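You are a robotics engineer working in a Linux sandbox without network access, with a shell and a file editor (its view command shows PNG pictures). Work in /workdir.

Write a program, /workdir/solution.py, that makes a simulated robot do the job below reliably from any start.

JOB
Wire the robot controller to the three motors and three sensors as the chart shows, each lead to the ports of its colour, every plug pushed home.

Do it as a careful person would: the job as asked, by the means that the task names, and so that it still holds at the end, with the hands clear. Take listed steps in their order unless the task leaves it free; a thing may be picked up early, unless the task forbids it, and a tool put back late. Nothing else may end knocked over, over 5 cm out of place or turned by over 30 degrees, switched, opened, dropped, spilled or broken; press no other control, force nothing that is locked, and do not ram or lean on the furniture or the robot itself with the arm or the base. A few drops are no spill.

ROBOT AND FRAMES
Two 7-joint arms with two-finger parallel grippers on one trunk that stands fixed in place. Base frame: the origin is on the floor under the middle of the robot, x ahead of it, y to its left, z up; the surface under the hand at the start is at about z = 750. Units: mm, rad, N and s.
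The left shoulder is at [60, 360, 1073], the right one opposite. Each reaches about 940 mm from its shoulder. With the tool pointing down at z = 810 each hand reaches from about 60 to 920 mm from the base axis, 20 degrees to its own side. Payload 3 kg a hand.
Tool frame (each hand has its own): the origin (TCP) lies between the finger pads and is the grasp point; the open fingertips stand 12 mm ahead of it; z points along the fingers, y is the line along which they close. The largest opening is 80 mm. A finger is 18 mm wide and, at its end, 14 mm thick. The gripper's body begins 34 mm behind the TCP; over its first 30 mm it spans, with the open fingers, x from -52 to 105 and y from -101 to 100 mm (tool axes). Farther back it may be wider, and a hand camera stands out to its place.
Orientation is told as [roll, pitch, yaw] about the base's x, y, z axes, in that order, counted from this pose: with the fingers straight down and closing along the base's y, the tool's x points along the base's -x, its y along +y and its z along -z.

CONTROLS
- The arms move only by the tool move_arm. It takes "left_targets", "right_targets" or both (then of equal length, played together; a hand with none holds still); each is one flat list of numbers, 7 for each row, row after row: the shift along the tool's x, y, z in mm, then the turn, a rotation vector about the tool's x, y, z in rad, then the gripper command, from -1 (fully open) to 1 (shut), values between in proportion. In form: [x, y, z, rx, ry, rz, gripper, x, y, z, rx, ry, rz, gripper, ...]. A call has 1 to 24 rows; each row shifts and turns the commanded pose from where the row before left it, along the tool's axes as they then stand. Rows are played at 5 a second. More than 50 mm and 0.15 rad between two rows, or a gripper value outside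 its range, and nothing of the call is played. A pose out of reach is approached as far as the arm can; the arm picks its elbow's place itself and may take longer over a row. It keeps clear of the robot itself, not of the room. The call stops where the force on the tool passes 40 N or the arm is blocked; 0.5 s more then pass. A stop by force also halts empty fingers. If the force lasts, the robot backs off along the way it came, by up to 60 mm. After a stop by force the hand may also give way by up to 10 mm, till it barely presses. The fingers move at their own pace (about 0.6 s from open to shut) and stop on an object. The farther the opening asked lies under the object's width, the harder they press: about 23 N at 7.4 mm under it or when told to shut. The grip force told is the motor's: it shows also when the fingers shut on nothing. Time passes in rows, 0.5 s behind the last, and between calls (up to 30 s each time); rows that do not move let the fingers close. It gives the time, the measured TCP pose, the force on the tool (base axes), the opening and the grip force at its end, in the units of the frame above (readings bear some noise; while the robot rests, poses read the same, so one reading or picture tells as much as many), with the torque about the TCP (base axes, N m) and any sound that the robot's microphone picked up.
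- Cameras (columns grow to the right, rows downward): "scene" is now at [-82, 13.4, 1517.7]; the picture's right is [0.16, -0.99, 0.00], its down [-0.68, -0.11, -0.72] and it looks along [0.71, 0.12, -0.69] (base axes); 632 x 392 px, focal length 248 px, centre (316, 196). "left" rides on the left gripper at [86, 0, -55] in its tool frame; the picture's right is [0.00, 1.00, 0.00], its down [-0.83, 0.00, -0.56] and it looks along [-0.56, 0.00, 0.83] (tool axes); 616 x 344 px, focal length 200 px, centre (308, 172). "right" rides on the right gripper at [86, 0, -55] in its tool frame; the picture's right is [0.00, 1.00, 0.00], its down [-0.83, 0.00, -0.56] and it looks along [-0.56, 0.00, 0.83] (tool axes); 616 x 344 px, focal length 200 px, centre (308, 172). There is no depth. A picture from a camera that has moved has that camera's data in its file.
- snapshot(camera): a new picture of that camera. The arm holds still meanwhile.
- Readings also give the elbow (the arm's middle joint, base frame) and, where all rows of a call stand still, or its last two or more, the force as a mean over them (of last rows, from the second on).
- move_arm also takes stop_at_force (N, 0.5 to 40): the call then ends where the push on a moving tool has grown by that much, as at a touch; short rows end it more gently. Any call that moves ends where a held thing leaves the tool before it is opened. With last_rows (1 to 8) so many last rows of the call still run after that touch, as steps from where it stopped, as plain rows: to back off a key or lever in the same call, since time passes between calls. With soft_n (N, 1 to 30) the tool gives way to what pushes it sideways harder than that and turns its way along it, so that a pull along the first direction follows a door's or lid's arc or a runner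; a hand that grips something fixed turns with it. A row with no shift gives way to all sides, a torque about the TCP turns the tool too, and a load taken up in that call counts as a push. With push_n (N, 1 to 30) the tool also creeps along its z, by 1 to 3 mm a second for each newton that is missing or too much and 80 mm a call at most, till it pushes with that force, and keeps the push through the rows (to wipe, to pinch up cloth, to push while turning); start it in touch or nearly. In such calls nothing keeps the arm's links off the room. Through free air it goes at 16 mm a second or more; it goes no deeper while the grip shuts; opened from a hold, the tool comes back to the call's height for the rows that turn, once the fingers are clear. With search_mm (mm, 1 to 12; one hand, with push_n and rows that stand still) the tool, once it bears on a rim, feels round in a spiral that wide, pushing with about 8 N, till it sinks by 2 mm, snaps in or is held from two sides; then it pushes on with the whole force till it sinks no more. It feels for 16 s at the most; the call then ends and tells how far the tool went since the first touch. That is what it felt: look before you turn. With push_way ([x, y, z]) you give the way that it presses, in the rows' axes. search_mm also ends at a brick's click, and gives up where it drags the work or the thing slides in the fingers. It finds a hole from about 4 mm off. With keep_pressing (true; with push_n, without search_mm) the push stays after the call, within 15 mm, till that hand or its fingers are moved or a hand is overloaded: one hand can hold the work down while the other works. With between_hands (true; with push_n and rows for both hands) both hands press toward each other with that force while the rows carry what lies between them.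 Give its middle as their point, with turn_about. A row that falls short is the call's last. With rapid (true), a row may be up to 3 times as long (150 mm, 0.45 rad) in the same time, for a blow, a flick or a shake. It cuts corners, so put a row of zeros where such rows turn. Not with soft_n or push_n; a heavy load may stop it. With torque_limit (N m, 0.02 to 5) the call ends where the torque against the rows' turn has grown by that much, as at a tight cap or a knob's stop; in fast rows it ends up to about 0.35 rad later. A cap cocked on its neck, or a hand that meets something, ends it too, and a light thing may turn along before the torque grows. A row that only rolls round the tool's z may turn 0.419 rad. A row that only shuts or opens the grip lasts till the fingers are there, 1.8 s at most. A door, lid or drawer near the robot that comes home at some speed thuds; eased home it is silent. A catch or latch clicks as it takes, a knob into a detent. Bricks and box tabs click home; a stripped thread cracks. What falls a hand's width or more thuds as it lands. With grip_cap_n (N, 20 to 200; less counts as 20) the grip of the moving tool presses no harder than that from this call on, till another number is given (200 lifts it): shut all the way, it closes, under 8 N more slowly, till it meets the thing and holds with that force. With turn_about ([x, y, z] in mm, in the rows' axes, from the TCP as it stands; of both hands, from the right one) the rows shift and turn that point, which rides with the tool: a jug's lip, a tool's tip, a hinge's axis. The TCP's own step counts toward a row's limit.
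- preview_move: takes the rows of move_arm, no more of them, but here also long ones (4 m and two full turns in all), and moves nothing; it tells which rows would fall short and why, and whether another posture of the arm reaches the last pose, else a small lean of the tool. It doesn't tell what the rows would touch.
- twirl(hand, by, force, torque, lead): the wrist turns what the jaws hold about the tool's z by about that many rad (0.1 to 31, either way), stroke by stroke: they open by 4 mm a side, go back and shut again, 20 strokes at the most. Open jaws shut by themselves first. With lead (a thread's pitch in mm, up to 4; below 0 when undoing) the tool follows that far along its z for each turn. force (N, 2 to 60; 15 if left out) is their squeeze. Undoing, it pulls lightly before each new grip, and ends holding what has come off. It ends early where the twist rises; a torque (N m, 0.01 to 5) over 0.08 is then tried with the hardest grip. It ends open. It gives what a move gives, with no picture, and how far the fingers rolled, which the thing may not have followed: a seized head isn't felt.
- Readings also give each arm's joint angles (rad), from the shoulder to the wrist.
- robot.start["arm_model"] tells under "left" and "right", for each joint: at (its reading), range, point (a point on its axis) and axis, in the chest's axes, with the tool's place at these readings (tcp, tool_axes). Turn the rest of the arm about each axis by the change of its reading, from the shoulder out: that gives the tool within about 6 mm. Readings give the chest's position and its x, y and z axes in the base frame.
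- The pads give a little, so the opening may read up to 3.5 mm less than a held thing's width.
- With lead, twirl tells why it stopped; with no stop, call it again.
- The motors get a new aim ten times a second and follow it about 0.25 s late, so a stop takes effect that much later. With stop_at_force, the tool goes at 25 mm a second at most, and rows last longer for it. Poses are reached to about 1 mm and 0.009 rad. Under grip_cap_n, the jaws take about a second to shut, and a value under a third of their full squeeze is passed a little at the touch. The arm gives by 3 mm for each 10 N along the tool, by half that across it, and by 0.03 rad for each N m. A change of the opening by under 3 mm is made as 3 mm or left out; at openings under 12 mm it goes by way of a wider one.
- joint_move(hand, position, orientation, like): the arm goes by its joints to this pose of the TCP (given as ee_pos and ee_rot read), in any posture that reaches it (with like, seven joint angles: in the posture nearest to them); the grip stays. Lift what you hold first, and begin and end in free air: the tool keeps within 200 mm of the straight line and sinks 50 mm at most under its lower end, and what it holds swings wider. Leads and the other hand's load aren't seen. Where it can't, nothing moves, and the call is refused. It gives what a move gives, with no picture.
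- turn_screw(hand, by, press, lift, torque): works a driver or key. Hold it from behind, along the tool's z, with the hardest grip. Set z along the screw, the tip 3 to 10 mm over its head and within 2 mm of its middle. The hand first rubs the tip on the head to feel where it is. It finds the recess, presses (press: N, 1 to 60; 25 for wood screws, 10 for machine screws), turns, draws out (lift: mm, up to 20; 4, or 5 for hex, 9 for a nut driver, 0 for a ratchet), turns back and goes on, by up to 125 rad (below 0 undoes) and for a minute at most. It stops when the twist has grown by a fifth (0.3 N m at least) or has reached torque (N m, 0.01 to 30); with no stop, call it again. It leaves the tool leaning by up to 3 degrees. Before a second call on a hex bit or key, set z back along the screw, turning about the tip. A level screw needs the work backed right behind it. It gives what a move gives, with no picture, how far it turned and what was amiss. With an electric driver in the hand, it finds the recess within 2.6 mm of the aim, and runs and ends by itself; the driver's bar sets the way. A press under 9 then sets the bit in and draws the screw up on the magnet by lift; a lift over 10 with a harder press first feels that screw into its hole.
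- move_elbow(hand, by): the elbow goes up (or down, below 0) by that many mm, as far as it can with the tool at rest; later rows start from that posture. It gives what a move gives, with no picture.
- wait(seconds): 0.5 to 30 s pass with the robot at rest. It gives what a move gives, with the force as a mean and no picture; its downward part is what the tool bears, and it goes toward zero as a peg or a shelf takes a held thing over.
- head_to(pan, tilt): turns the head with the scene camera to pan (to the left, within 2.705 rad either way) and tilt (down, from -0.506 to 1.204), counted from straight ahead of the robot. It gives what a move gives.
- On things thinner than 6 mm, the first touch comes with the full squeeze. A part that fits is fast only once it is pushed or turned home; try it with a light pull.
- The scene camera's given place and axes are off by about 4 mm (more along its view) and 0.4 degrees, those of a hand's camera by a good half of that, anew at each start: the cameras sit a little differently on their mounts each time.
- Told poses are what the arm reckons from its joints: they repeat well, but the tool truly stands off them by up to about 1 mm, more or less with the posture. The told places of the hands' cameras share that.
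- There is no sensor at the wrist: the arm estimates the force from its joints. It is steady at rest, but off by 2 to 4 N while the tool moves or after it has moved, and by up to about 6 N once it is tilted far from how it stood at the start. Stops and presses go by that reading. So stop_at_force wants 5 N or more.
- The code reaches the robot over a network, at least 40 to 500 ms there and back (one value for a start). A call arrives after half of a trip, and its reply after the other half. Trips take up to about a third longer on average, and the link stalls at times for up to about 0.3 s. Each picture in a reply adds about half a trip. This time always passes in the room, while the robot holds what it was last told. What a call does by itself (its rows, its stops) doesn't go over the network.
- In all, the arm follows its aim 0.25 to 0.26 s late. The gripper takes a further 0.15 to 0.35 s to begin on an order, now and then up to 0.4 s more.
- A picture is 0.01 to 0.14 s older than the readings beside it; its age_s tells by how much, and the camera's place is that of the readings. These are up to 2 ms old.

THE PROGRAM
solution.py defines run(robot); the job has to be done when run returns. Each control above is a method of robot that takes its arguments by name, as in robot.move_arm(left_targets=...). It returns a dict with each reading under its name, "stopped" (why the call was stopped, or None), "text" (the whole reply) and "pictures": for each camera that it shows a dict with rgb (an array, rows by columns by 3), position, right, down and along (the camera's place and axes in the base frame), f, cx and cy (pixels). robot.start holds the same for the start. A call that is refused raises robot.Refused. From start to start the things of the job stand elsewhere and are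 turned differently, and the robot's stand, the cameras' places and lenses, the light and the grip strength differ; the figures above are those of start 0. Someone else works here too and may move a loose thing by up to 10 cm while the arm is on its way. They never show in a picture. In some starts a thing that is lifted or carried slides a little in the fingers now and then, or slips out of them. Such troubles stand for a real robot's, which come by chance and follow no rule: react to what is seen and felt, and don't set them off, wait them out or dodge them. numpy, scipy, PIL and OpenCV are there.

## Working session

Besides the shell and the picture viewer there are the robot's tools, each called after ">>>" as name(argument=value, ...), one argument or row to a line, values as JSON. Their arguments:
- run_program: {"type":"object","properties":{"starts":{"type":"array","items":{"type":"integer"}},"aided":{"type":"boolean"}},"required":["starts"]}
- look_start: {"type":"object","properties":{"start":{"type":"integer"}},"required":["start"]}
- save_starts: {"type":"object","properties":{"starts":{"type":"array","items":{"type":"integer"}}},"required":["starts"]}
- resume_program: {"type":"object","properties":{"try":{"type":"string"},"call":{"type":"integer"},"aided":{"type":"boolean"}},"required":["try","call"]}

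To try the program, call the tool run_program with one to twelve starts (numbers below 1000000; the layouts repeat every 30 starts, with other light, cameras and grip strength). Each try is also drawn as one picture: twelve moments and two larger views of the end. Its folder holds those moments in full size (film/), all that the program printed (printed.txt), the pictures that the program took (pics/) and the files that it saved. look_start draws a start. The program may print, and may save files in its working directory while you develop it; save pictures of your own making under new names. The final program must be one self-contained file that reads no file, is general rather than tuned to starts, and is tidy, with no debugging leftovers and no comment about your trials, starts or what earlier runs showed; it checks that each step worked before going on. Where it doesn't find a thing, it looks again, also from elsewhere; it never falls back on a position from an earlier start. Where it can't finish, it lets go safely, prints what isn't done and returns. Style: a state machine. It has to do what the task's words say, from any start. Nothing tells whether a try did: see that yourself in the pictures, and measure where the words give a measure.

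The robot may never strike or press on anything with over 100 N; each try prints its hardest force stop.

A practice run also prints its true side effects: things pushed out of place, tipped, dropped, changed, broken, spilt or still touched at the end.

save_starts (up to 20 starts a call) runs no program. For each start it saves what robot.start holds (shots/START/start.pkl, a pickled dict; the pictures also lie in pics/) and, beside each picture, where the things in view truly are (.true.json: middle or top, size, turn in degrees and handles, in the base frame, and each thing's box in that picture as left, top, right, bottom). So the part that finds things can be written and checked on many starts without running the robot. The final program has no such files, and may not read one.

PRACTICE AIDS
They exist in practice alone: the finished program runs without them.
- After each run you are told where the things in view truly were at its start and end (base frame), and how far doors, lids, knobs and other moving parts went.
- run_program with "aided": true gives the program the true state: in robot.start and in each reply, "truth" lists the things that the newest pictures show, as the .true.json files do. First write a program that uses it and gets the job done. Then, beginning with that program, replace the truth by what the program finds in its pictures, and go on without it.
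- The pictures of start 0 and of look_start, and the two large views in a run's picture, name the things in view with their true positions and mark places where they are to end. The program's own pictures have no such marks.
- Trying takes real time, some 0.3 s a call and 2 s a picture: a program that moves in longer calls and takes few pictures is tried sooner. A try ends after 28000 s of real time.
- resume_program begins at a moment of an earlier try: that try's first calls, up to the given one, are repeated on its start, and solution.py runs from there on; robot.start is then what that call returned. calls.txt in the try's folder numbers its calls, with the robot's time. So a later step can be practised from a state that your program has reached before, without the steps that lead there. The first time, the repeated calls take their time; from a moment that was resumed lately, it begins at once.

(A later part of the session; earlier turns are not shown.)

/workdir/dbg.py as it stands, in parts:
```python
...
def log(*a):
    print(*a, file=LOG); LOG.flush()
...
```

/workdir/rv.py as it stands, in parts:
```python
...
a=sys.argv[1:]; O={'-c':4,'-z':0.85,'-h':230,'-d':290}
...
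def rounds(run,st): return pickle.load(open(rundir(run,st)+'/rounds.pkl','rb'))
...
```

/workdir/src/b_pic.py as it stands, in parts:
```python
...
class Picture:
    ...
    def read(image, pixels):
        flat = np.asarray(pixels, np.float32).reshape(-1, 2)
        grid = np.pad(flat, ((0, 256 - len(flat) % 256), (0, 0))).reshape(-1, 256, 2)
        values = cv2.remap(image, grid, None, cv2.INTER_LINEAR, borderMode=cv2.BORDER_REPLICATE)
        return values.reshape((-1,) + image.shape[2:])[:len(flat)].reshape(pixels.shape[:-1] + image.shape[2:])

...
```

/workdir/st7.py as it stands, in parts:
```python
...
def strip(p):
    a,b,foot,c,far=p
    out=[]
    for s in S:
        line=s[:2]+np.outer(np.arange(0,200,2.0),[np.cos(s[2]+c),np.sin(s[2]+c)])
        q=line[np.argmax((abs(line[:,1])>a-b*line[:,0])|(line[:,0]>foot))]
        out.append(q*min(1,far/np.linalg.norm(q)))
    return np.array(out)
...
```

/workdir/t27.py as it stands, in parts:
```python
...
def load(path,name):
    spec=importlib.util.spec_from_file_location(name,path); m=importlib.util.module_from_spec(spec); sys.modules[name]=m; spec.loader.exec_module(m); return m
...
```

View /workdir/v/a.png

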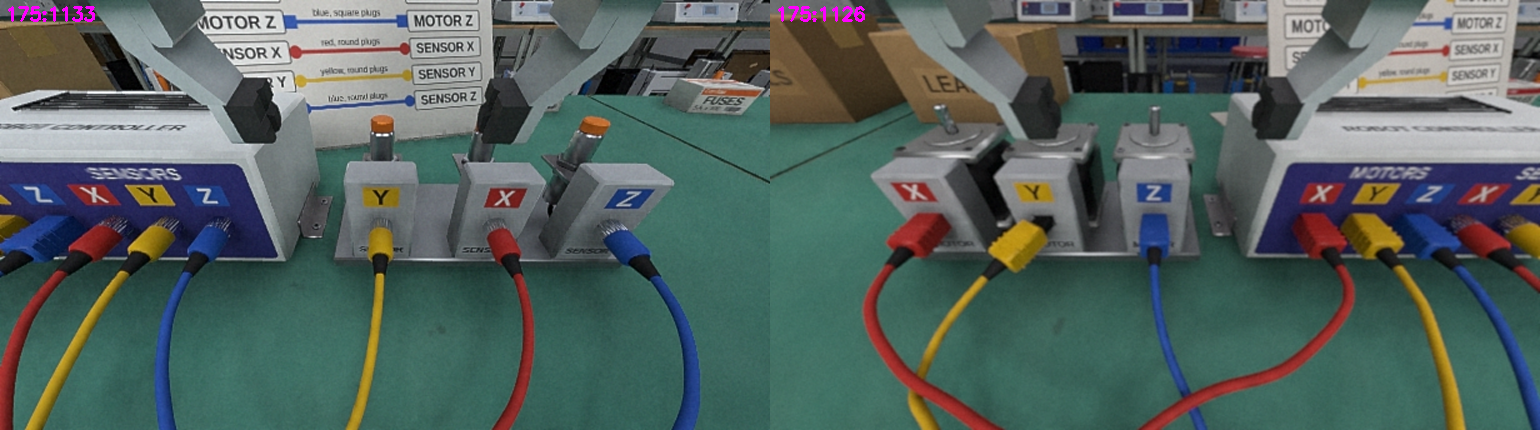

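```bash
cd /workdir && cat pv.py; grep -n -E "filled|^PRESS|^APPROACH|pop" runs/034_start175*/log.txt | sed -n 1,110p | cut -c1-150
```

```text
import sys
from dev import *
# pv.py run:start:n,n,n ... [-s scale] [-c cols]
a=sys.argv[1:]; sc=1.25; cols=2
if '-s' in a: i=a.index('-s'); sc=float(a[i+1]); del a[i:i+2]
if '-c' in a: i=a.index('-c'); cols=int(a[i+1]); del a[i:i+2]
ims=[];lab=[]
for x in a:
    r,s,ns=x.split(':')
    for n in ns.split(','):
        n=int(n)
        if n<0: n+=len(glob.glob(rundir(r,s)+'/p[0-9]*.pkl'))
        ims.append(pic(r,s,n).raw[::-1,::-1]); lab.append(f'{s}:{n}')
mont(ims,cols,'v/a.png',sc,lab)
42:   filled 000000000000 short [] pics [4, 5, 6, 7, 8, 9, 10, 11, 12, 13, 14, 15, 16]
57:APPROACH call 37 t 46.0 rmD 2.80 l (468.9,183.2,763.9|r-0 p-3 y23) open 30.0 back 6 land -0 side -0 skew 0 ret 0 goal (499.5,280.5,763.9|r0 p-3 y39
103:   filled 000000000000 short [] pics [18, 19, 20, 21, 22, 23, 24, 25, 26, 27, 28, 29, 30]
119:APPROACH call 79 t 123.1 rmC 4.03 l (449.6,125.3,763.7|r0 p-3 y19) open 23.0 back 48 land 48 side 1 skew -7 ret 0 goal (490.9,210.5,763.7|r0 p-3 y
161:   filled 000000000000 short [] pics [31, 32, 33, 34, 35, 36, 37, 38, 39, 40, 41, 42, 43]
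177:APPROACH call 118 t 199.5 bmD 0.09 l (570.2,-63.5,765.4|r0 p-18 y-4) open 30.0 back 3 land 3 side 0 skew -0 ret 0
233:   filled 001000000000 short [0.3] pics [47, 48, 49, 50, 51, 52, 53, 54, 55, 56, 57, 58, 59]
247:APPROACH call 162 t 288.9 bmC 0.07 r (570.5,-104.0,766.0|r0 p-18 y-50) open 30.0 back 6 land 6 side 0 skew -0 ret 0
302:   filled 001001000000 short [-0.5, 0.5] pics [63, 64, 65, 66, 67, 68, 69, 70, 71, 72, 73, 74, 75]
315:APPROACH call 205 t 375.4 bsD 1.62 r (640.7,-477.1,763.8|r-0 p-3 y8) open 27.0 back 6 land 6 side 0 skew 0 ret 0 goal (589.2,-546.5,763.8|r-0 p-3 
361:   filled 001001000000 short [-0.7, 0.4] pics [77, 78, 79, 80, 81, 82, 83, 84, 85, 86, 87, 88, 89, 90]
374:APPROACH call 247 t 449.7 bsC 1.83 r (616.3,-435.8,764.3|r0 p-3 y8) open 27.0 back 24 land 24 side 0 skew -0 ret 0 goal (570.9,-488.2,764.3|r-0 p-
420:   filled 001001000000 short [-0.5, 0.5] pics [92, 93, 94, 95, 96, 97, 98, 99, 100, 101, 102, 103, 104, 105]
433:APPROACH call 288 t 525.7 ysD 2.60 r (543.6,-259.1,763.8|r0 p-3 y-10) open 27.0 back 6 land 6 side 0 skew -0 ret 0 goal (530.6,-431.5,763.8|r0 p-3
479:   filled 001001000000 short [-0.3, 0.5] pics [107, 108, 109, 110, 111, 112, 113, 114, 115, 116, 117, 118, 119, 120]
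492:APPROACH call 330 t 603.0 ysC 2.67 r (546.9,-217.1,763.7|r-0 p-3 y12) open 27.0 back 24 land 24 side 0 skew 0 ret 0 goal (529.0,-374.5,763.7|r0 p-
538:   filled 001001000000 short [-0.3, 0.8] pics [122, 123, 124, 125, 126, 127, 128, 129, 130, 131, 132, 133, 134, 135]
552:APPROACH call 372 t 682.8 rsD 0.12 r (648.3,-180.5,765.5|r0 p-18 y1) open 27.0 back 9 land 9 side 0 skew 0 ret 0
610:   filled 001001000010 short [-0.8, 0.6, -0.1] pics [139, 140, 141, 142, 143, 144, 145, 146, 147, 148, 149, 150, 151, 152]
622:APPROACH call 418 t 769.4 rsC 0.30 r (642.7,-148.8,765.5|r-0 p-18 y23) open 33.0 back 3 land 3 side 0 skew -17 ret 0
680:   filled 001001100010 short [-0.4, 0.8, 0.2, 0.0] pics [156, 157, 158, 159, 160, 161, 162, 163, 164, 165, 166, 167, 168, 169]
691:APPROACH call 464 t 855.8 ymC 2.47 l (575.0,163.1,767.0|r0 p-3 y-50) open 23.0 back 48 land 106 side 12 skew -2 ret 0 goal (512.2,153.0,767.0|r0 p
736:   filled 001001100010 short [-1.0, 0.8, 0.3, -0.1] pics [170, 171, 172, 173, 174, 175, 176, 177, 178, 179, 180, 181, 182, 183]
747:APPROACH call 505 t 936.9 ymC 1.69 l (521.0,115.2,765.4|r0 p-18 y-65) open 16 back 9 land 92 side -7 skew 0 ret 0
814:   filled 001011100010 short [0.4, 0.8, 0.9, 0.2, 0.2] pics [189, 190, 191, 192, 193, 194, 195, 196, 197, 198, 199, 200, 201, 202]
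824:APPROACH call 558 t 1035.8 ymD 0.00 l (634.7,162.2,765.5|r0 p-18 y-8) open 30.0 back 3 land 3 side 0 skew 0 ret 0
884:   filled 011011100010 short [0.1, 0.4, 0.8, 0.7, 0.7, -0.4] pics [207, 208, 209, 210, 211, 212, 213, 214, 215, 216, 217, 218, 219]
893:APPROACH call 604 t 1115.8 rmC 3.55 l (556.8,134.5,763.2|r0 p-3 y45) open 16 back 59 land 59 side -1 skew -0 ret 0 goal (485.5,190.5,763.2|r0 p-3 
936:   filled 011011100010 short [0.8, 0.2, 1.0, 0.6, 0.4, -0.2] pics [220, 221, 222, 223, 224, 225, 226, 227, 228, 229, 230, 231, 232]
945:APPROACH call 644 t 1187.0 rmC 4.38 l (537.8,120.0,763.2|r-0 p-3 y52) open 16 back 83 land 74 side -5 skew 10 ret 0 goal (479.4,185.9,763.2|r-0 p-
983:   filled 011011100010 short [1.1, 0.5, 0.7, 0.6, 0.5, -0.2] pics [233, 234, 235, 236, 237, 238, 239, 240, 241, 242, 243, 244, 245]
992:APPROACH call 679 t 1253.7 rmC 4.12 l (589.0,174.5,770.3|r0 p-25 y43) open 16 back 9 land 69 side -1 skew -0 ret 70
1041:   filled 011011100010 short [3.2, 0.1, 1.2, 0.9, 0.3, -0.3] pics [248, 249, 250, 251, 252, 253, 254, 255, 256, 257, 258, 259, 260]
1049:PRESS call 721 t 1341.7 ymD
1089:   filled 011011100010 short [1.1, -0.4, 0.9, 1.1, -0.0, 0.1] pics [262, 263, 264, 265, 266, 267, 268, 269, 270, 271, 272, 273, 274]
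1098:APPROACH call 758 t 1406.5 rmC 4.15 l (584.3,165.4,770.5|r0 p-17 y44) open 23.0 back 35 land 68 side -3 skew 0 ret 0 goal (506.7,162.9,770.5|r0 p
1145:   filled 011011100010 short [1.5, -0.3, 0.8, 0.6, 0.5, 0.1] pics [276, 277, 278, 279, 280, 281, 282, 283, 284, 285, 286, 287, 288]
1154:APPROACH call 799 t 1484.2 rmC 4.77 l (583.1,164.8,769.7|r0 p-17 y44) open 23.0 back 36 land 68 side -5 skew 3 ret 0 goal (505.4,162.5,769.7|r0 p
1167:     l 24r 7 -> (580.6,162.6,779.8|r0 p-17 y47) F [ 0.4 -1.1 -1.7] w 5.8 t 1528.8 q [ 0.6  0.5 -0.2 -0.5  1.7] heard: pop stopped in row 7 (left 
1205:   filled 011011100010 short [8.7, 0.4, 0.7, 1.2, 0.6, -0.2] pics [291, 292, 293, 294, 295, 296, 297, 298, 299, 300, 301, 302, 303, 304]
1213:PRESS call 845 t 1575.3 ymD
1255:   filled 011011100010 short [8.3, 0.1, 0.7, 0.5, 0.3, -0.1] pics [306, 307, 308, 309, 310, 311, 312, 313, 314, 315, 316, 317, 318, 319]
1263:PRESS call 884 t 1643.7 ymD
1306:   filled 001011100010 short [0.8, 0.6, 0.7, 0.3, -0.5] pics [321, 322, 323, 324, 325, 326, 327, 328, 329, 330, 331, 332, 333, 334]
1320:   filled 001011100010 short [0.8, 0.6, 0.7, 0.3, -0.5] pics [321, 322, 323, 324, 325, 326, 327, 328, 329, 330, 331, 332, 333, 334, 335, 336, 337
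1329:APPROACH call 931 t 1742.7 rmC 1.97 l (594.3,193.9,765.9|r-0 p-18 y51) open 30.0 back 3 land -36 side 14 skew 0 ret 0
1383:   filled 001011100010 short [-0.9, 0.6, 1.2, 0.6, -0.1] pics [341, 342, 343, 344, 345, 346, 347, 348, 349, 350, 351, 352, 353]
1393:APPROACH call 976 t 1857.5 rmD 1.79 l (520.7,144.0,769.7|r0 p-3 y67) open 23.0 back 37 land 37 side -1 skew 5 ret 0 goal (480.3,231.9,769.7|r0 p-
1437:   filled 001011100010 short [0.4, 1.2, 0.6, 0.9, -0.4] pics [355, 356, 357, 358, 359, 360, 361, 362, 363, 364, 365, 366, 367]
1448:   filled 001011100010 short [0.4, 1.2, 0.6, 0.9, -0.4] pics [355, 356, 357, 358, 359, 360, 361, 362, 363, 364, 365, 366, 367, 368]
1458:APPROACH call 1019 t 1948.8 ymD 1.07 l (658.8,143.9,770.1|r0 p-22 y-7) open 26.0 back 9 land 9 side 0 skew -0 ret 0
1515:   filled 011011100010 short [-0.0, -0.4, 0.8, 1.2, 0.8, 0.1] pics [372, 373, 374, 375, 376, 377, 378, 379, 380, 381, 382, 383, 384, 385]
1524:APPROACH call 1064 t 2029.1 rmC 2.15 l (620.7,194.2,790.9|r0 p-25 y42) open 30.0 back 4 land 4 side 0 skew -17 ret 40
1565:   filled 011011100010 short [1.6, 0.3, 1.1, 0.8, 0.7, -0.1] pics [387, 388, 389, 390, 391, 392, 393, 394, 395, 396, 397, 398, 399]
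1574:APPROACH call 1100 t 2099.7 ysC 0.05 r (546.0,-386.0,765.4|r0 p-18 y-33) open 27.0 back 3 land 3 side 0 skew 0 ret 0
1633:   filled 011011110010 short [1.9, -0.5, 0.2, 1.0, 0.5, 0.1, 0.2] pics [404, 405, 406, 407, 408, 409, 410, 411, 412, 413, 414, 415, 416]
1641:APPROACH call 1146 t 2185.7 ysD 0.05 r (529.0,-395.8,765.4|r0 p-18 y-74) open 27.0 back 3 land 3 side 0 skew 0 ret 0
1699:   filled 011011110110 short [1.5, -0.6, 0.5, 0.7, 0.6, 0.2, -0.3, 0.3] pics [420, 421, 422, 423, 424, 425, 426, 427, 428, 429, 430, 431, 432]
1706:APPROACH call 1193 t 2273.7 rmC 5.55 r (515.6,108.3,763.2|r0 p-3 y35) open 16 back 125 land 181 side 73 skew -30 ret 0 goal (415.2,106.6,763.2|r0
1750:   filled 011011110110 short [1.6, -0.6, 0.3, 0.7, 0.4, 0.2, -0.2, -0.1] pics [433, 434, 435, 436, 437, 438, 439, 440, 441, 442, 443, 444, 445]
1757:APPROACH call 1234 t 2358.0 rmC 3.41 l (499.8,115.3,763.2|r0 p-3 y17) open 23.0 back 78 land 104 side 48 skew -39 ret 0 goal (419.1,144.7,763.2|r
1800:   filled 011011110110 short [1.3, 0.6, 0.7, 0.9, 0.6, 0.5, -0.6, -0.2] pics [446, 447, 448, 449, 450, 451, 452, 453, 454, 455, 456, 457, 458]
1807:APPROACH call 1274 t 2438.6 rmC 2.18 l (563.4,170.1,770.0|r0 p-18 y53) open 30.0 back 5 land -33 side 0 skew 0 ret 0
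1852:   filled 011011110110 short [1.4, -0.5, 0.8, 0.9, 0.3, 0.5, -0.4, -0.4] pics [461, 462, 463, 464, 465, 466, 467, 468, 469, 470, 471, 472, 473]
1860:APPROACH call 1314 t 2511.6 rmD 1.22 l (549.8,143.9,765.9|r0 p-18 y57) open 30.0 back 3 land -33 side 14 skew 0 ret 0
1905:   filled 011011110110 short [1.7, 0.1, 0.9, 0.8, 0.8, 0.7, -0.2, 0.0] pics [476, 477, 478, 479, 480, 481, 482, 483, 484, 485, 486, 487, 488]
1913:APPROACH call 1355 t 2591.1 rmD 1.41 l (538.2,114.9,766.1|r0 p-18 y63) open 16 back 3 land -45 side -0 skew 0 ret 0
1974:   filled 111011110110 short [0.1, 1.6, 0.5, 0.8, 0.9, 0.7, 0.3, -0.7, -0.3] pics [493, 494, 495, 496, 497, 498, 499, 500, 501, 502, 503, 504, 50
1980:APPROACH call 1403 t 2688.0 rmC 3.38 l (659.6,174.3,770.3|r0 p-25 y0) open 26.0 back 9 land 23 side -40 skew -0 ret 34
1992:     l 25r 10 -> (658.9,175.3,770.3|r0 p-25 y0) F [ 1.6 -1.8 -1.5] w 25.6 t 2727.8 q [ 0.5  0.7 -0.3 -0.6  0.9] heard: pop  
2047:   filled 111111110110 short [1.1, 7.3, 0.3, 0.5, 1.2, 1.0, -0.0, 0.2, -0.4, 0.1] pics [511, 512, 513, 514, 515, 516, 517, 518, 519, 520, 521, 52
2051:PRESS call 1458 t 2793.8 ymD
2093:   filled 101111110110 short [0.7, 0.4, 0.8, 1.1, 0.9, 0.6, 0.2, -0.4, 0.2] pics [526, 527, 528, 529, 530, 531, 532, 533, 534, 535, 536, 537, 538
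2103:   filled 101111110110 short [0.7, 0.4, 0.8, 1.1, 0.9, 0.6, 0.2, -0.4, 0.2] pics [526, 527, 528, 529, 530, 531, 532, 533, 534, 535, 536, 537, 538
2108:APPROACH call 1504 t 2891.8 bsC 0.05 r (591.8,-491.1,765.5|r0 p-18 y-12) open 27.0 back 3 land 3 side 0 skew 0 ret 0
2162:   filled 111111111110 short [0.4, 8.3, -0.7, 0.3, 0.5, 0.8, 0.6, 0.2, 0.2, -0.4, -0.1] pics [546, 547, 548, 549, 550, 551, 552, 553, 554, 555, 5
2166:APPROACH call 1547 t 2987.7 bsD 0.05 r (566.5,-436.4,765.4|r0 p-18 y-68) open 27.0 back 3 land 3 side 0 skew 0 ret 0
2250:   filled 101111111111 short [0.6, -0.0, 0.5, 0.8, 0.6, 0.5, 0.4, 0.2, -0.6, 0.3, -0.7] pics [573, 574, 575, 576, 577, 578, 579, 580, 581, 582, 5
2260:   filled 101111111111 short [0.6, -0.0, 0.5, 0.8, 0.6, 0.5, 0.4, 0.2, -0.6, 0.3, -0.7] pics [573, 574, 575, 576, 577, 578, 579, 580, 581, 582, 5
2298:   filled 101111111111 short [1.0, 0.4, 1.3, 1.3, 0.7, 0.3, 0.3, 0.9, -0.4, -0.0, -0.4] pics [590, 591, 592, 593, 594, 595, 596, 597, 598, 599, 6
2336:   filled 111111111111 short [0.5, 6.4, -0.1, 0.6, 1.3, 0.7, 0.7, 0.5, 0.7, -0.3, 0.4, -0.4] pics [607, 608, 609, 610, 611, 612, 613, 614, 615, 6
2392:   filled 111111111111 short [0.5, 5.8, -0.4, 0.6, 0.5, 0.4, 0.6, 0.7, 0.7, 0.2, 1.2, -0.3] pics [636, 637, 638, 639, 640, 641, 642, 643, 644, 64
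2448:   filled 111111111111 short [0.7, 5.7, 0.2, 0.9, 0.5, 0.3, 0.7, 0.2, 0.7, 0.1, 0.6, -0.3] pics [661, 662, 663, 664, 665, 666, 667, 668, 669, 670
2504:   filled 111111111111 short [0.5, 5.7, -0.0, 0.6, 0.3, 0.3, 0.7, 0.7, 0.8, -0.2, 0.6, -0.1] pics [686, 687, 688, 689, 690, 691, 692, 693, 694, 6
2560:   filled 111111111111 short [0.7, 6.2, -0.1, 1.0, 0.5, 0.3, 0.5, 0.7, 0.8, -0.1, 0.6, 0.1] pics [711, 712, 713, 714, 715, 716, 717, 718, 719, 72
2616:   filled 111111111111 short [1.6, 5.8, -0.2, 0.4, 0.7, 0.0, 0.5, 0.4, 0.6, -0.2, 0.1, -0.4] pics [736, 737, 738, 739, 740, 741, 742, 743, 744, 7
2672:   filled 111111111111 short [0.7, 5.6, -0.0, 1.2, 0.7, 0.2, 0.6, 1.1, 0.6, -0.3, 0.2, -0.3] pics [761, 762, 763, 764, 765, 766, 767, 768, 769, 7
2728:   filled 111111111111 short [1.9, 5.5, -0.0, 0.5, 0.5, 0.3, 0.6, 0.6, 1.6, -0.1, 1.1, -0.5] pics [786, 787, 788, 789, 790, 791, 792, 793, 794, 7
2784:   filled 111111111111 short [0.9, 5.7, 0.0, 0.4, 0.7, 0.2, 0.6, 0.4, 0.7, -0.2, 0.3, -0.1] pics [811, 812, 813, 814, 815, 816, 817, 818, 819, 82
2840:   filled 111111111111 short [0.9, 5.7, -0.1, 0.8, 1.1, 0.2, 0.8, 0.9, 0.8, -0.4, 1.1, -0.4] pics [836, 837, 838, 839, 840, 841, 842, 843, 844, 8
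2896:   filled 111111111111 short [0.5, 5.8, -0.0, 0.7, 0.9, 0.2, 0.7, 0.4, 2.0, -0.1, 0.8, -0.5] pics [861, 862, 863, 864, 865, 866, 867, 868, 869, 8
2952:   filled 111111111111 short [1.7, 6.3, -0.1, 1.2, 0.4, 0.0, 0.4, 0.4, 0.8, -0.3, 0.3, -0.2] pics [886, 887, 888, 889, 890, 891, 892, 893, 894, 8
3008:   filled 111111111111 short [0.4, 6.2, -0.0, 0.8, 1.3, 0.3, 0.5, 0.6, 0.8, -0.4, 1.4, -0.3] pics [911, 912, 913, 914, 915, 916, 917, 918, 919, 9
3064:   filled 111111111111 short [0.4, 5.7, -0.2, 0.7, 0.8, 0.6, 0.5, 0.5, 1.7, 0.4, 0.5, -0.0] pics [936, 937, 938, 939, 940, 941, 942, 943, 944, 94
3120:   filled 111111111111 short [1.4, 6.4, -0.2, 0.6, 0.6, 0.5, 0.6, 0.3, 0.6, -0.2, 0.3, -0.2] pics [961, 962, 963, 964, 965, 966, 967, 968, 969, 9
3176:   filled 111111111111 short [0.9, 5.6, -0.5, 1.2, 1.2, 0.2, 0.6, 0.5, 1.8, -0.4, -0.0, -0.4] pics [986, 987, 988, 989, 990, 991, 992, 993, 994, 
3232:   filled 111111111111 short [0.7, 5.6, -0.2, 0.6, 0.4, 0.5, 0.3, 0.3, 0.9, -0.3, 1.1, -0.6] pics [1011, 1012, 1013, 1014, 1015, 1016, 1017, 1018
3288:   filled 111111111111 short [0.9, 5.6, -0.1, 0.4, 0.4, 0.3, 0.6, 0.5, 0.4, -0.6, 0.5, -0.5] pics [1036, 1037, 1038, 1039, 1040, 1041, 1042, 1043
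3344:   filled 111111111111 short [0.3, 5.7, -0.1, 0.8, 1.1, 0.4, 0.4, 0.4, 0.5, -0.1, 1.2, -0.2] pics [1061, 1062, 1063, 1064, 1065, 1066, 1067, 1068
3400:   filled 111111111111 short [0.9, 5.8, -0.0, 0.9, 0.5, 0.3, 0.5, 1.2, 0.5, -0.3, 0.6, -0.3] pics [1086, 1087, 1088, 1089, 1090, 1091, 1092, 1093
3456:   filled 111111111111 short [0.6, 5.5, -0.3, 1.3, 0.7, 0.3, 0.5, 0.5, 0.4, 0.2, 1.4, -0.6] pics [1111, 1112, 1113, 1114, 1115, 1116, 1117, 1118,
3487:0:C:rmD~> 1:C:rmC> 2:bmD+ 3:bmC+ 4:C:bsD> 5:C:bsC> 6:C:ysD> 7:C:ysC> 8:rsD+ 9:rsC+ 10:MV:ymC~> 11:ymC~+ 12:ymD+ 13:MV:rmC> 14:MV:rmC~ gra/ 15:rmC
```

```bash
cd /workdir && cat > t33.py <<'EOF'
import glob,re
for f in sorted(glob.glob('runs/0[123]*_start*/log.txt')):
    L=open(f).read().splitlines()
    ports=None
    for i,l in enumerate(L):
        if l.startswith('PRESS'):
            prev=next((x for x in L[i::-1] if 'filled' in x or 'inspect [' in x),'')
            nxt=next((x for x in L[i:] if 'filled' in x or 'inspect [' in x),'')
            body=[]
            for x in L[i+1:]:
                if re.match(r'[A-Z]',x): break
                body.append(x)
            def mx(s):
                m=re.search(r'(short|inspect) \[([^]]*)\]',s)
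                if not m: return None
                v=[float(a) for a in m.group(2).split(',') if a.strip() not in('None','')]
                return (max(v),len(v)) if v else None
            print(f.split('/')[1],l.split()[-1],mx(prev),'->',mx(nxt),'snap' if any('snap' in b for b in body) else '')
EOF
python t33.py; python - <<'EOF'
import pickle,glob
r=pickle.load(open(glob.glob('/workdir/runs/034_start175*')[0]+'/rounds.pkl','rb'))
print([round(p[2][1,3],1) for p in r[0]['ports']])
EOF
cat t22.py; cat dev.py; grep -n "def finger_parts" -A14 src/b_pic.py
```

```text
018_start12 rmD (0.8, 11) -> (1.0, 11) 
018_start12 ymD (1.0, 11) -> (1.1, 11) 
018_start12 bmD (1.1, 11) -> (1.1, 11) 
018_start12 rmC (1.1, 11) -> (0.9, 11) 
018_start12 rmC (0.9, 11) -> (0.2, 11) 
018_start12 bmC (0.2, 11) -> (0.2, 11) 
018_start12 bmC (0.2, 11) -> (0.1, 11) 
018_start12 bmC (0.1, 11) -> (0.6, 11) 
018_start12 rsC (0.6, 11) -> (0.1, 11) 
018_start12 ysC (0.1, 11) -> (0.7, 11) 
018_start12 ysC (0.7, 11) -> (0.4, 11) 
018_start12 ysC (0.4, 11) -> (0.7, 11) 
018_start12 bsC (0.7, 11) -> (0.9, 11) 
018_start12 bsC (0.9, 11) -> (0.7, 11) 
018_start12 bsC (0.7, 11) -> (0.5, 11) 
018_start12 ysD (0.5, 11) -> (0.2, 11) 
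018_start12 ysD (0.2, 11) -> (0.2, 11) 
018_start12 rsD (0.2, 11) -> (1.8, 11) 
018_start12 bsD (1.8, 11) -> (0.5, 11) 
018_start12 ymD (0.8, 11) -> (0.6, 11) 
018_start12 bmD (0.6, 11) -> (0.7, 11) 
018_start12 rmC (0.7, 11) -> (0.7, 11) 
018_start12 ymC (0.7, 11) -> (0.2, 11) 
018_start12 ymC (0.2, 11) -> (0.2, 11) 
018_start12 rsC (0.2, 11) -> (0.9, 11) 
018_start12 ysD (0.9, 11) -> (0.5, 11) 
018_start12 rsD (0.5, 11) -> (0.7, 11) 
018_start12 rsD (0.7, 11) -> (1.1, 11) 
018_start12 bsD (1.1, 11) -> (1.1, 11) 
018_start17 rmD (0.0, 9) -> (0.2, 9) 
018_start17 rmD (0.2, 9) -> (-0.1, 9) 
018_start17 bmD (-0.1, 9) -> (-0.1, 9) 
018_start17 rmC (-0.1, 9) -> (1.0, 9) 
018_start17 rmC (1.0, 9) -> (0.3, 9) 
018_start17 rmC (0.3, 9) -> (0.4, 9) 
018_start17 bmC (0.4, 9) -> (-0.2, 9) 
018_start17 rsC (-0.2, 9) -> (0.6, 9) 
018_start17 rsC (0.6, 9) -> (-0.2, 9) 
018_start17 rsC (-0.2, 9) -> (0.2, 9) 
018_start17 ysC (0.2, 9) -> (-0.2, 9) 
018_start17 ysC (-0.2, 9) -> (0.3, 9) 
018_start17 ysC (0.3, 9) -> (-0.1, 9) 
018_start17 bsC (-0.1, 9) -> (0.8, 9) 
018_start17 bsC (0.8, 9) -> (-0.3, 9) 
018_start17 bsC (-0.3, 9) -> (-0.1, 9) 
018_start17 ysD (-0.1, 9) -> (0.2, 9) 
018_start17 rsD (0.2, 9) -> (0.3, 9) 
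018_start17 rsD (0.3, 9) -> (0.8, 9) 
018_start17 rsD (0.8, 9) -> (0.5, 9) 
018_start17 rmD (-0.3, 8) -> (-0.1, 8) 
018_start17 bmC (-0.1, 8) -> (0.2, 8) 
018_start17 bmC (0.2, 8) -> (-0.1, 8) 
018_start17 ysD (-0.1, 8) -> (-0.0, 8) 
018_start17 bmD (0.7, 8) -> (-0.3, 8) 
018_start17 bmD (-0.3, 8) -> (-0.2, 8) 
018_start17 ysD (-0.2, 8) -> (0.5, 8) 
018_start18 rmD (0.3, 12) -> (0.3, 12) 
018_start18 ymD (0.3, 12) -> (-0.1, 12) 
018_start18 bmD (-0.1, 12) -> (0.1, 12) 
018_start18 rmC (0.1, 12) -> (0.1, 12) 
018_start18 rmC (0.1, 12) -> (-0.1, 12) 
018_start18 rmC (-0.1, 12) -> (0.2, 12) 
018_start18 ymC (0.2, 12) -> (0.1, 12) 
018_start18 ymC (0.1, 12) -> (-0.0, 12) 
018_start18 ymC (-0.0, 12) -> (-0.3, 12) 
018_start18 bmC (-0.3, 12) -> (0.4, 12) 
018_start18 rsC (0.4, 12) -> (0.4, 12) 
018_start18 rsC (0.4, 12) -> (0.8, 12) 
018_start18 rsC (0.8, 12) -> (0.2, 12) 
018_start18 ysC (0.2, 12) -> (0.3, 12) 
018_start18 bsC (0.3, 12) -> (0.1, 12) 
018_start18 bsC (0.1, 12) -> (-0.0, 12) 
018_start18 ysD (-0.0, 12) -> (0.1, 12) 
018_start18 rsD (0.1, 12) -> (0.4, 12) 
018_start18 rsD (0.4, 12) -> (0.3, 12) 
018_start18 bsD (0.3, 12) -> (0.3, 12) 
018_start2 rmD (4.0, 4) -> (0.2, 4) 
018_start2 rmD (1.7, 11) -> (-0.1, 11) 
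018_start2 ymD (-0.1, 11) -> (1.5, 11) 
018_start2 bmD (1.5, 11) -> (0.6, 11) 
018_start2 rmC (0.6, 11) -> (0.7, 11) 
018_start2 bmC (0.7, 11) -> (0.8, 11) 
018_start2 rsC (0.8, 11) -> (0.4, 11) 
018_start2 ysC (0.4, 11) -> (0.5, 11) 
018_start2 ysC (0.5, 11) -> (1.6, 11) 
018_start2 bsC (1.6, 11) -> (1.1, 11) 
018_start2 ysD (1.1, 11) -> (0.5, 11) 
018_start2 rsD (0.5, 11) -> (2.3, 11) 
018_start2 bsD (2.3, 11) -> (0.5, 11) 
018_start24 bmC (0.1, 3) -> (-0.2, 3) 
018_start24 rsC (-0.2, 3) -> (0.4, 3) 
018_start24 ysD (0.4, 3) -> (-0.3, 3) 
018_start24 rmD (1.4, 11) -> (1.3, 11) 
018_start24 rmD (1.3, 11) -> (1.4, 11) 
018_start24 bmD (1.4, 11) -> (1.2, 11) 
018_start24 bmD (1.2, 11) -> (1.5, 11) 
018_start24 bmD (1.5, 11) -> (1.4, 11) 
018_start24 rmC (1.4, 11) -> (-0.0, 11) 
018_start24 ymC (-0.0, 11) -> (0.3, 11) 
018_start24 ymC (0.3, 11) -> (0.6, 11) 
018_start24 ymC (0.6, 11) -> (0.8, 11) 
018_start24 bmC (0.8, 11) -> (-0.1, 11) 
018_start24 bmC (-0.1, 11) -> (0.2, 11) 
018_start24 rsC (0.2, 11) -> (-0.0, 11) 
018_start24 rsC (-0.0, 11) -> (-0.0, 11) 
018_start24 ysC (-0.0, 11) -> (-0.1, 11) 
018_start24 ysC (-0.1, 11) -> (0.6, 11) 
018_start24 ysC (0.6, 11) -> (0.2, 11) 
018_start24 bsC (0.2, 11) -> (0.2, 11) 
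018_start24 bsC (0.2, 11) -> (-0.1, 11) 
018_start24 ysD (-0.1, 11) -> (0.1, 11) 
018_start24 rsD (0.1, 11) -> (-0.0, 11) 
018_start24 bsD (-0.0, 11) -> (0.7, 11) 
018_start24 rmD (1.2, 11) -> (0.6, 11) 
018_start24 ymD (0.6, 11) -> (0.6, 11) 
018_start24 bsC (0.6, 11) -> (1.3, 11) 
018_start24 ysD (1.3, 11) -> (0.7, 11) 
018_start24 rsD (0.7, 11) -> (0.5, 11) 
018_start24 bsD (0.5, 11) -> (0.7, 11) 
018_start28 bmC (0.4, 1) -> (0.0, 1) 
018_start28 bmC (0.4, 2) -> (-0.1, 2) 
018_start28 rsC (-0.1, 2) -> (0.3, 2) 
018_start28 rsC (0.3, 2) -> (0.0, 2) 
018_start28 rsC (0.0, 2) -> (0.6, 2) 
018_start28 rmD (1.0, 11) -> (0.6, 11) 
018_start28 ymD (0.6, 11) -> (1.1, 11) 
018_start28 bmD (1.1, 11) -> (1.1, 11) 
018_start28 rmC (1.1, 11) -> (1.0, 11) 
018_start28 rmC (1.0, 11) -> (1.1, 11) 
018_start28 rmC (1.1, 11) -> (0.9, 11) 
018_start28 ymC (0.9, 11) -> (1.0, 11) 
018_start28 bmC (1.0, 11) -> (0.9, 11) 
018_start28 ysC (0.9, 11) -> (1.1, 11) 
018_start28 bsC (1.1, 11) -> (1.3, 11) 
018_start28 ysD (1.3, 11) -> (1.3, 11) 
018_start28 ysD (1.3, 11) -> (1.2, 11) 
018_start28 ysD (1.2, 11) -> (2.0, 11) 
018_start28 bsD (2.0, 11) -> (1.5, 11) 
018_start28 bsD (1.5, 11) -> (1.1, 11) 
018_start28 bsD (1.1, 11) -> (1.5, 11) 
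018_start5 rsC (-0.6, 2) -> (-0.0, 2) 
018_start5 rsC (-0.0, 2) -> (-0.4, 2) 
018_start5 rsC (-0.4, 2) -> (-0.0, 2) 
018_start5 rsD (-0.0, 2) -> (-0.2, 2) 
020_start0 bsC (1.6, 12) -> (0.6, 12) 
021_start0 bsC (1.7, 12) -> (0.4, 12) 
022_start13 ysD (7.7, 5) -> (-0.8, 3) 
022_start13 rsC (-0.8, 3) -> (-0.2, 5) 
022_start13 ysC (-0.2, 5) -> (-0.7, 4) 
022_start13 bmC (-0.7, 4) -> (8.0, 5) 
022_start13 rmD (8.0, 5) -> (8.1, 6) 
022_start13 rsC (8.1, 6) -> (1.9, 3) 
023_start13 bmC (3.1, 12) -> (0.4, 12) 
025_start36 bmD (1.9, 12) -> (0.5, 12) 
025_start41 ymC (1.1, 12) -> (-0.1, 12) 
025_start44 bsD (4.3, 5) -> (-0.1, 5) 
025_start49 bmD (2.8, 10) -> (4.1, 10) 
025_start49 bmC (4.1, 10) -> (0.5, 10) 
026_start51 bmC (0.8, 12) -> (1.0, 12) 
026_start51 bmD (1.0, 12) -> (0.9, 12) 
026_start51 ymC (0.9, 12) -> (0.9, 12) 
026_start51 bsC (0.9, 12) -> (1.0, 12) 
026_start51 ymC (1.0, 12) -> (1.0, 12) 
026_start51 bmC (1.0, 12) -> (0.8, 12) 
026_start51 rsD (0.8, 12) -> (0.9, 12) 
026_start52 bmC (0.9, 12) -> (0.7, 12) 
026_start52 bsC (0.7, 12) -> (1.2, 12) 
026_start52 ysC (1.2, 12) -> (1.4, 12) 
026_start52 ysC (1.4, 12) -> (1.1, 12) 
026_start52 bsC (1.1, 12) -> (1.0, 12) 
026_start54 rsC (1.2, 12) -> (0.5, 12) 
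026_start54 rsC (0.5, 12) -> (0.8, 12) 
026_start54 rsC (0.8, 12) -> (0.4, 12) 
026_start54 rsC (0.4, 12) -> (0.9, 12) 
026_start54 ysD (0.9, 12) -> (0.3, 12) 
026_start70 bsD (3.9, 9) -> (3.9, 9) 
026_start70 bsD (3.9, 9) -> (4.5, 9) 
026_start70 bsD (4.5, 9) -> (4.4, 9) 
026_start70 bsD (4.4, 9) -> (4.7, 9) 
026_start70 ysC (4.7, 11) -> (4.9, 11) 
026_start70 rsC (6.0, 12) -> (6.3, 12) 
026_start70 ysC (6.3, 12) -> (6.1, 12) 
026_start74 rmC (1.2, 12) -> (0.3, 12) 
026_start74 bsC (0.3, 12) -> (0.5, 12) 
027_start109 rsD (1.1, 12) -> (0.5, 12) 
027_start81 rsD (3.4, 4) -> (1.7, 4) 
028_start107 rsD (3.2, 3) -> (2.0, 3) 
028_start107 rsC (1.8, 12) -> (0.6, 12) 
028_start110 bmC (1.0, 12) -> (0.9, 12) 
028_start111 ymC (1.4, 12) -> (0.0, 12) 
028_start92 rmC (2.0, 12) -> (1.2, 12) 
028_start92 bmC (1.2, 12) -> (0.7, 12) 
028_start95 ymD (2.9, 12) -> (0.8, 12) 
028_start98 bmC (2.1, 12) -> (0.7, 12) 
029_start121 rmC (2.1, 12) -> (0.4, 12) 
029_start121 ymC (0.4, 12) -> (0.5, 12) 
029_start123 rmD (2.3, 12) -> (0.7, 12) 
029_start123 ymD (0.7, 12) -> (0.4, 12) 
029_start132 ymC (1.3, 12) -> (0.5, 12) 
029_start138 rmC (0.5, 12) -> (0.6, 12) 
029_start145 ymD (1.4, 12) -> (1.6, 12) 
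029_start145 ymC (1.6, 12) -> (0.6, 12) 
031_start111 bmD (1.4, 12) -> (1.6, 12) 
031_start111 ymC (1.6, 12) -> (0.3, 12) 
033_start160 rsD (4.2, 2) -> (0.4, 2) 
033_start160 bmD (0.6, 12) -> (1.3, 12) 
033_start160 bsD (1.3, 12) -> (0.4, 12) 
033_start160 bmD (0.4, 12) -> (1.7, 12) 
033_start160 bsD (1.7, 12) -> (0.5, 12) 
034_start175 ymD (3.2, 6) -> (1.1, 6) 
034_start175 ymD (8.7, 6) -> (8.3, 6) 
034_start175 ymD (8.3, 6) -> (0.8, 5) 
034_start175 ymD (7.3, 10) -> (1.1, 9) 
[np.float64(245.3), np.float64(170.1), np.float64(95.3), np.float64(-9.7), np.float64(-43.7), np.float64(-77.6), np.float64(-111.5), np.float64(-145.6), np.float64(-179.4), np.float64(-284.3), np.float64(-358.9), np.float64(-433.8)]
# offline agenda on recorded rounds: RUN:START:k,k ... [-c -z -h -d]
import sys,time
from dev import *
from t14 import draw, arms
from rv import a,O,rounds
ims=[];lab=[]
nm=lambda p:f"{p.colour[0]}{p.kind[0]}{'DC'[p.on_controller]}"
for spec in a:
    run,st,ks=spec.split(':'); R=rounds(run,st)
    for k in map(int,ks.split(',')):
        r=R[k]; W=Wiring.__new__(Wiring); W.arms=arms; W.arm=arms[0]; W.earlier=[]; W.searches=0
        W.ports=[Port(*p,filled=f,home=f) for p,f in zip(r['ports'],r['filled'])]
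        P=[pic(run,st,n) for n in r['pics']]; W.scene=Scene(P,W.ports); t=time.time()
        pl=W.planners(); A=agenda(pl)
        # aims of the other side too
        other=[p for p in pl if p.wing!=A[0][1].wing]; A2=agenda(other)
        items=[x for x in A if x[1].wing==A[0][1].wing]+A2
        B=[(rk,p,p.best()) for rk,p in items if p.aim is not None or rk<min(r for r,q in (A if p.wing==A[0][1].wing else A2) if q.aim is None)+0.01]; t=time.time()-t
        print(st,k,f'{t:.1f}s',' '.join(f"{nm(p.port)}:{rk:.0f}/"+(f"{b.cost:.1f}{'~'*(len(b.way)>1)}{'M'*(b.goal is not None)}" if b else '-') for rk,p,b in B))
        face=W.ports[0].pose[0,3]; y=pl[0].middle
        im,px=mosaic(P,face,y,O['-z'],half=O['-h'],depth=O['-d'])
        for rk,p,b in B:
            if b:
                draw(im,px,b.way,b.opening,b.goal,b.retreat)
                if b.goal is not None: cv2.line(im,tuple(px(b.way[-1][:3,3]).tolist()),tuple(px(b.goal[:3,3]).tolist()),(255,0,255),1)
        ims.append(im); lab.append(f"{st}:{k}")
mont(ims,int(O['-c']),'v/a.png',1,lab)
import glob, pickle, json, numpy as np, cv2
from mont import mont
def src(names=None):
    return ''.join(open(f).read() for f in sorted(glob.glob('/workdir/src/*.py')))
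exec(src())
np.set_printoptions(precision=2,suppress=True,linewidth=200)
def show(pic,items,centre=None,half=(40,30),zoom=6,gam=0.8):
    """items: list of (world points, colour); crop about centre, flipped upright"""
    im=(np.clip(pic.rgb/1.9,0,1)**gam*255).astype(np.uint8)
    if centre is None: x0=y0=0; H,W=im.shape[:2]
    else:
        c=pic.project(centre).astype(int); W,H=2*half[0],2*half[1]
        x0=int(np.clip(c[0]-half[0],0,616-W)); y0=int(np.clip(c[1]-half[1],0,344-H))
    im=cv2.resize(im[y0:y0+H,x0:x0+W],None,fx=zoom,fy=zoom,interpolation=cv2.INTER_CUBIC)
    for X,col in items:
        for q in (pic.project(X).reshape(-1,2)+0.5-[x0,y0])*zoom-0.5:
            cv2.circle(im,tuple(np.round(q).astype(int).tolist()),1 if zoom>2 else 0,col,-1)
    return np.ascontiguousarray(im[::-1,::-1])
def items(shape,pose,pic,trace=None,col=(255,255,255)):
    return [(apply(pose,p),col) for p,n,t in (trace or outline)(shape,pose,pic)]
def survey(st):
    import glob
    d=glob.glob(f'/workdir/runs/010_start{st}/survey.pkl')[0]
    S=pickle.load(open(d,'rb'))
    s0=pickle.load(open(f'/workdir/shots/{st}/start.pkl','rb'))
    mounts={h:find_mount(Picture(s0['pictures'][h],MOUNT,80.0)).pose for h in ('left','right')}
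    for s in S: s['P']=Picture(s['pic'],mounts[s['hand']],s['read'][s['hand']+'_width'])
    return S
def tintmap(p):
    im=np.zeros(p.rgb.shape,np.float32)
    for n,c in dict(red=(255,0,0),yellow=(255,255,0),blue=(0,100,255),bench=(0,90,0),black=(120,0,120)).items():
        im+=p.tint(n)[...,None]*np.array(c)
    im[p.hidden>0]=im[p.hidden>0]*0.5+60
    return np.ascontiguousarray(np.clip(im,0,255).astype(np.uint8)[::-1,::-1])
def rundir(run,st): return glob.glob(f'/workdir/runs/{int(run):03d}_start{st}*')[0] if not glob.glob(f'/workdir/runs/{int(run):03d}_start{st}') else f'/workdir/runs/{int(run):03d}_start{st}'
def pic(run,st,n):
    d=pickle.load(open(f'{rundir(run,st)}/p{n:03d}.pkl','rb'))
    p=Picture(d["shot"],d["mount"],d["opening"],d["mount"].tobytes()); p.truth=d['truth']; p.raw=d['shot']['rgb']; return p
def truth(p,name='plug'):
    t=p.truth['things'] if isinstance(p.truth,dict) else p.truth
    return [(x['name'],x['centre'],x.get('yaw',-90)+90,x.get('tilt')) for x in t if name in x['name']]
import re
def surveys(run,st):
    """list of (call, [pic numbers]) for each SURVEY; and ports"""
    out=[];state=None;ports=None
    for l in open(rundir(run,st)+'/log.txt'):
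        m=re.match(r'([A-Z_]+) call (\d+)',l)
        if m:
            state=m.group(1)
            if state=='SURVEY': out.append((int(m.group(2)),[]))
        if l.startswith('  ports'): ports=eval(l[7:])
        m=re.match(r'     pic (\d+)',l)
        if m and state=='SURVEY': out[-1][1].append(int(m.group(1)))
    C={'r':'red','y':'yellow','b':'blue'};K={'m':'motor','s':'sensor'}
    return out,[Port(K[n[1]],C[n[0]],frame([*xy,PORT_Z]),3<=i<9) for i,(n,xy) in enumerate(ports)]
RGB={'red':(255,40,40),'yellow':(255,230,0),'blue':(60,120,255)}
def mapimg(M,zoom=3,pts=()):
    im=np.zeros(M.cables['red'].shape+(3,),np.float32)+25
    for c in COLOURS:
        t=M.cables[c]; im+=(t>0)[...,None]*np.array(RGB[c])*0.6+(t[...,None]/50)*110
    im=cv2.resize(np.clip(im,0,255).astype(np.uint8),None,fx=zoom,fy=zoom,interpolation=cv2.INTER_NEAREST)
    px=lambda X:((M.cells(np.asarray(X))+0.5)*zoom)[...,::-1].round().astype(np.int32)
    for p in M.plugs:
        for part in plug_shape(p.kind,p.colour)[1:]:
            cv2.polylines(im,[cv2.convexHull(px(apply(p.pose,part.points)))],True,RGB[p.colour],1)
    for X,col in pts:
        for q in px(X).reshape(-1,2): cv2.circle(im,tuple(q.tolist()),1,col,-1)
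    return np.ascontiguousarray(im[::-1,::-1])
def survey_run(st): return 15 if st<12 else 16 if st<24 else 17
def mosaic(P,face,yc,Z=1.0,half=620,depth=400,z=753.0):
    xs=np.arange(face+40,face-depth,-1/Z); ys=np.arange(yc+half,yc-half,-1/Z)
    G=np.stack(np.meshgrid(xs,ys,[z],indexing='ij'),-1)[:,:,0]
    out=np.zeros(G.shape,np.float32); W=np.zeros(G.shape[:2])+1e-30
    for p in P:
        d=np.linalg.norm((G-p.place-[-0,0,0])[...,:2],axis=-1)
        w=p.shows(G)*np.exp(-d/8)
        out+=w[...,None]*cv2.remap(p.rgb,p.project(G).astype(np.float32),None,cv2.INTER_CUBIC); W+=w
    im=(np.clip(out/W[...,None]/1.9,0,1)**0.8*255).astype(np.uint8)
    return np.ascontiguousarray(im),(lambda X:np.round(np.stack([(ys[0]-np.asarray(X)[...,1])*Z,(xs[0]-np.asarray(X)[...,0])*Z],-1)).astype(np.int32))
30:def finger_parts(opening):
31-    """Convex pieces of the two fingers, in the tool frame."""
32-    parts = []
33-    for side in (-1, 1):
34-        def span(near, far):
35-            return side * (opening / 2 + near), side * (opening / 2 + far)
36-        waist, knee = box((-9, 9), span(10, 16), [-7]), box((-10.5, 10.5), span(14, 28), [-24])
37-        parts += [box((-9, 9), span(0, 15), (-7, 12)), np.vstack([waist, knee]),
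38-                  np.vstack([knee, box((-11, 11), span(13, 28), [-40])])]
39-    return parts
40-
41-
42-class Picture:
43-    """A picture of a hand's camera, its colours balanced on the bench top."""
44-
```

```bash
cd /workdir && cat rv.py x_res.py; ls runs | grep -E "start(25|55|85|115|145|175|205)(_|$)"; for d in $(ls -d runs/* | grep -E "start(25|55|85|115|145|175|205)(_|$)"); do echo $d; tail -1 $d/log.txt 2>/dev/null| cut -c1-420; done
```

```text
# rv.py RUN:START:a-b,c ... [-c cols -z zoom -h half -d depth]: rounds with plan (new format)
import sys
from dev import *
from t14 import draw
a=sys.argv[1:]; O={'-c':4,'-z':0.85,'-h':230,'-d':290}
for k in O:
    if k in a: i=a.index(k); O[k]=float(a[i+1]); del a[i:i+2]
def rounds(run,st): return pickle.load(open(rundir(run,st)+'/rounds.pkl','rb'))
if __name__=='__main__':
    ims=[];lab=[]
    for spec in a:
        run,st,ks=spec.split(':'); R=rounds(run,st); K=[]
        for k in ks.split(','): K+=list(range(int(k.split('-')[0]),int(k.split('-')[1])+1)) if '-' in k else [int(k)]
        y0=None
        for k in K:
            if k>=len(R): break
            r=R[k]; face=r['ports'][0][2][0,3]; yc=np.mean([p[2][1,3] for p in r['ports']])
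            y=r['way'][-1][1,3] if r['way'] else r['ports'][r['port']][2][1,3] if y0 is None else y0
            if O['-h']>400: y=yc
            y0=y
            P=[pic(run,st,n) for n in r['pics']]
            if O['-h']<=400: P=[min(P,key=lambda p:abs(p.place[1]-y)+0.8*(p.place[0]-face))]; y=np.clip(y,P[0].place[1]-40,P[0].place[1]+40)
            im,px=mosaic(P,face,y,O['-z'],half=O['-h'],depth=O['-d'])
            if r['way']: draw(im,px,r['way'],r['opening'],r['goal'],r['retreat'])
            ims.append(im); lab.append(f"{st}:{k} {' '.join(r['text'].split()[:3])} c{r['call']}")
    mont(ims,int(O['-c']),'v/a.png',1,lab)


# ======== resume harness
_cal = Wiring.calibrate
def calibrate(self):
    for arm in self.arms:
        arm.asked = WIDE
    for arm in self.arms:
        arm.mount = find_mount(self.look_from(hand_pose([520, 300 * arm.sign, BENCH_Z + 200]), arm)).pose
    return State.FIND_RIG
Wiring.calibrate = calibrate
_ts = Wiring.take_stock
FIRST = [1]
def take_stock(self, pictures):
    if FIRST:
        FIRST.clear()
        for p in self.ports: p.home = True
    _ts(self, pictures)
Wiring.take_stock = take_stock
def squareness(pictures, pose): return pose[1, 3]
010_start25
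017_start25
018_start25
019_start25
029_start145
030_start205
034_start175
runs/010_start25
runs/017_start25
     pic 18
runs/018_start25
0:rsC+ 1:ymD+ 2:ymC+ 3:ysC+ 4:ysD+ 5:bmD+ 6:bsD+ 7:bmC~+ 8:rmC~+ 9:rmD+ 10:MV:rsD> 11:MV:rsD> 12:rsD+ 13:MV:bsC> 14:bsC+ fin
runs/019_start25
0:rsC+ 1:ymD+ 2:ymC+ 3:ysC+ 4:MV:rsD> 5:ysD+ 6:rsD+ 7:bmD+ 8:bmC+ 9:bsC+ 10:MV:bsD> 11:bsD+ 12:rmC~+ 13:rmD+ fin
runs/029_start145
0:C:rmD~> 1:C:rmC> 2:bmD+ 3:bmC+ 4:C:bsD> 5:C:bsC> 6:C:ysD> 7:C:ysC> 8:rsD+ 9:rsC+ 10:ymC~+ 11:C:rmD~> 12:C:rmC^> 13:ymD+ 14:ysC+ 15:ysD+ 16:bsC+ 17:bsD+ 18:MV:rmC^ gra/ 19:MV:rmC~> 20:rmC^+ 21:rmD+ [ymD1.3 ymC1.4] 22:PRESS:ymD rel [ymC1.6] 23:PRESS:ymC rel [] fin
runs/030_start205
runs/034_start175
0:C:rmD~> 1:C:rmC> 2:bmD+ 3:bmC+ 4:C:bsD> 5:C:bsC> 6:C:ysD> 7:C:ysC> 8:rsD+ 9:rsC+ 10:MV:ymC~> 11:ymC~+ 12:ymD+ 13:MV:rmC> 14:MV:rmC~ gra/ 15:rmC~> 16:PRESS:ymD rel 17:MV:rmC~> 18:MV:rmC~ gra (pop) mov/ 19:PRESS:ymD rel 20:PRESS:ymD rel 21:rmC^ gra car ins put/ 22:C:rmD> 23:ymD+ 24:rmC gra/ 25:ysC+ 26:ysD+ (unwind) 27:MV:rmC~> 28:MV:rmC~> 29:rmC~ gra/ 30:rmD^ gra/ 31:rmD~+ 32:rmC^ (pop)+ 33:PRESS:ymD rel 34:bsC+ 35:b
```

```bash
cd /workdir && python rv.py 34:175:0,1,2,10,11,12,13 29:145:10,11,12,13,18 -c 4 -z 0.85 -h 230 -d 400
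```

```text
(no output)
```

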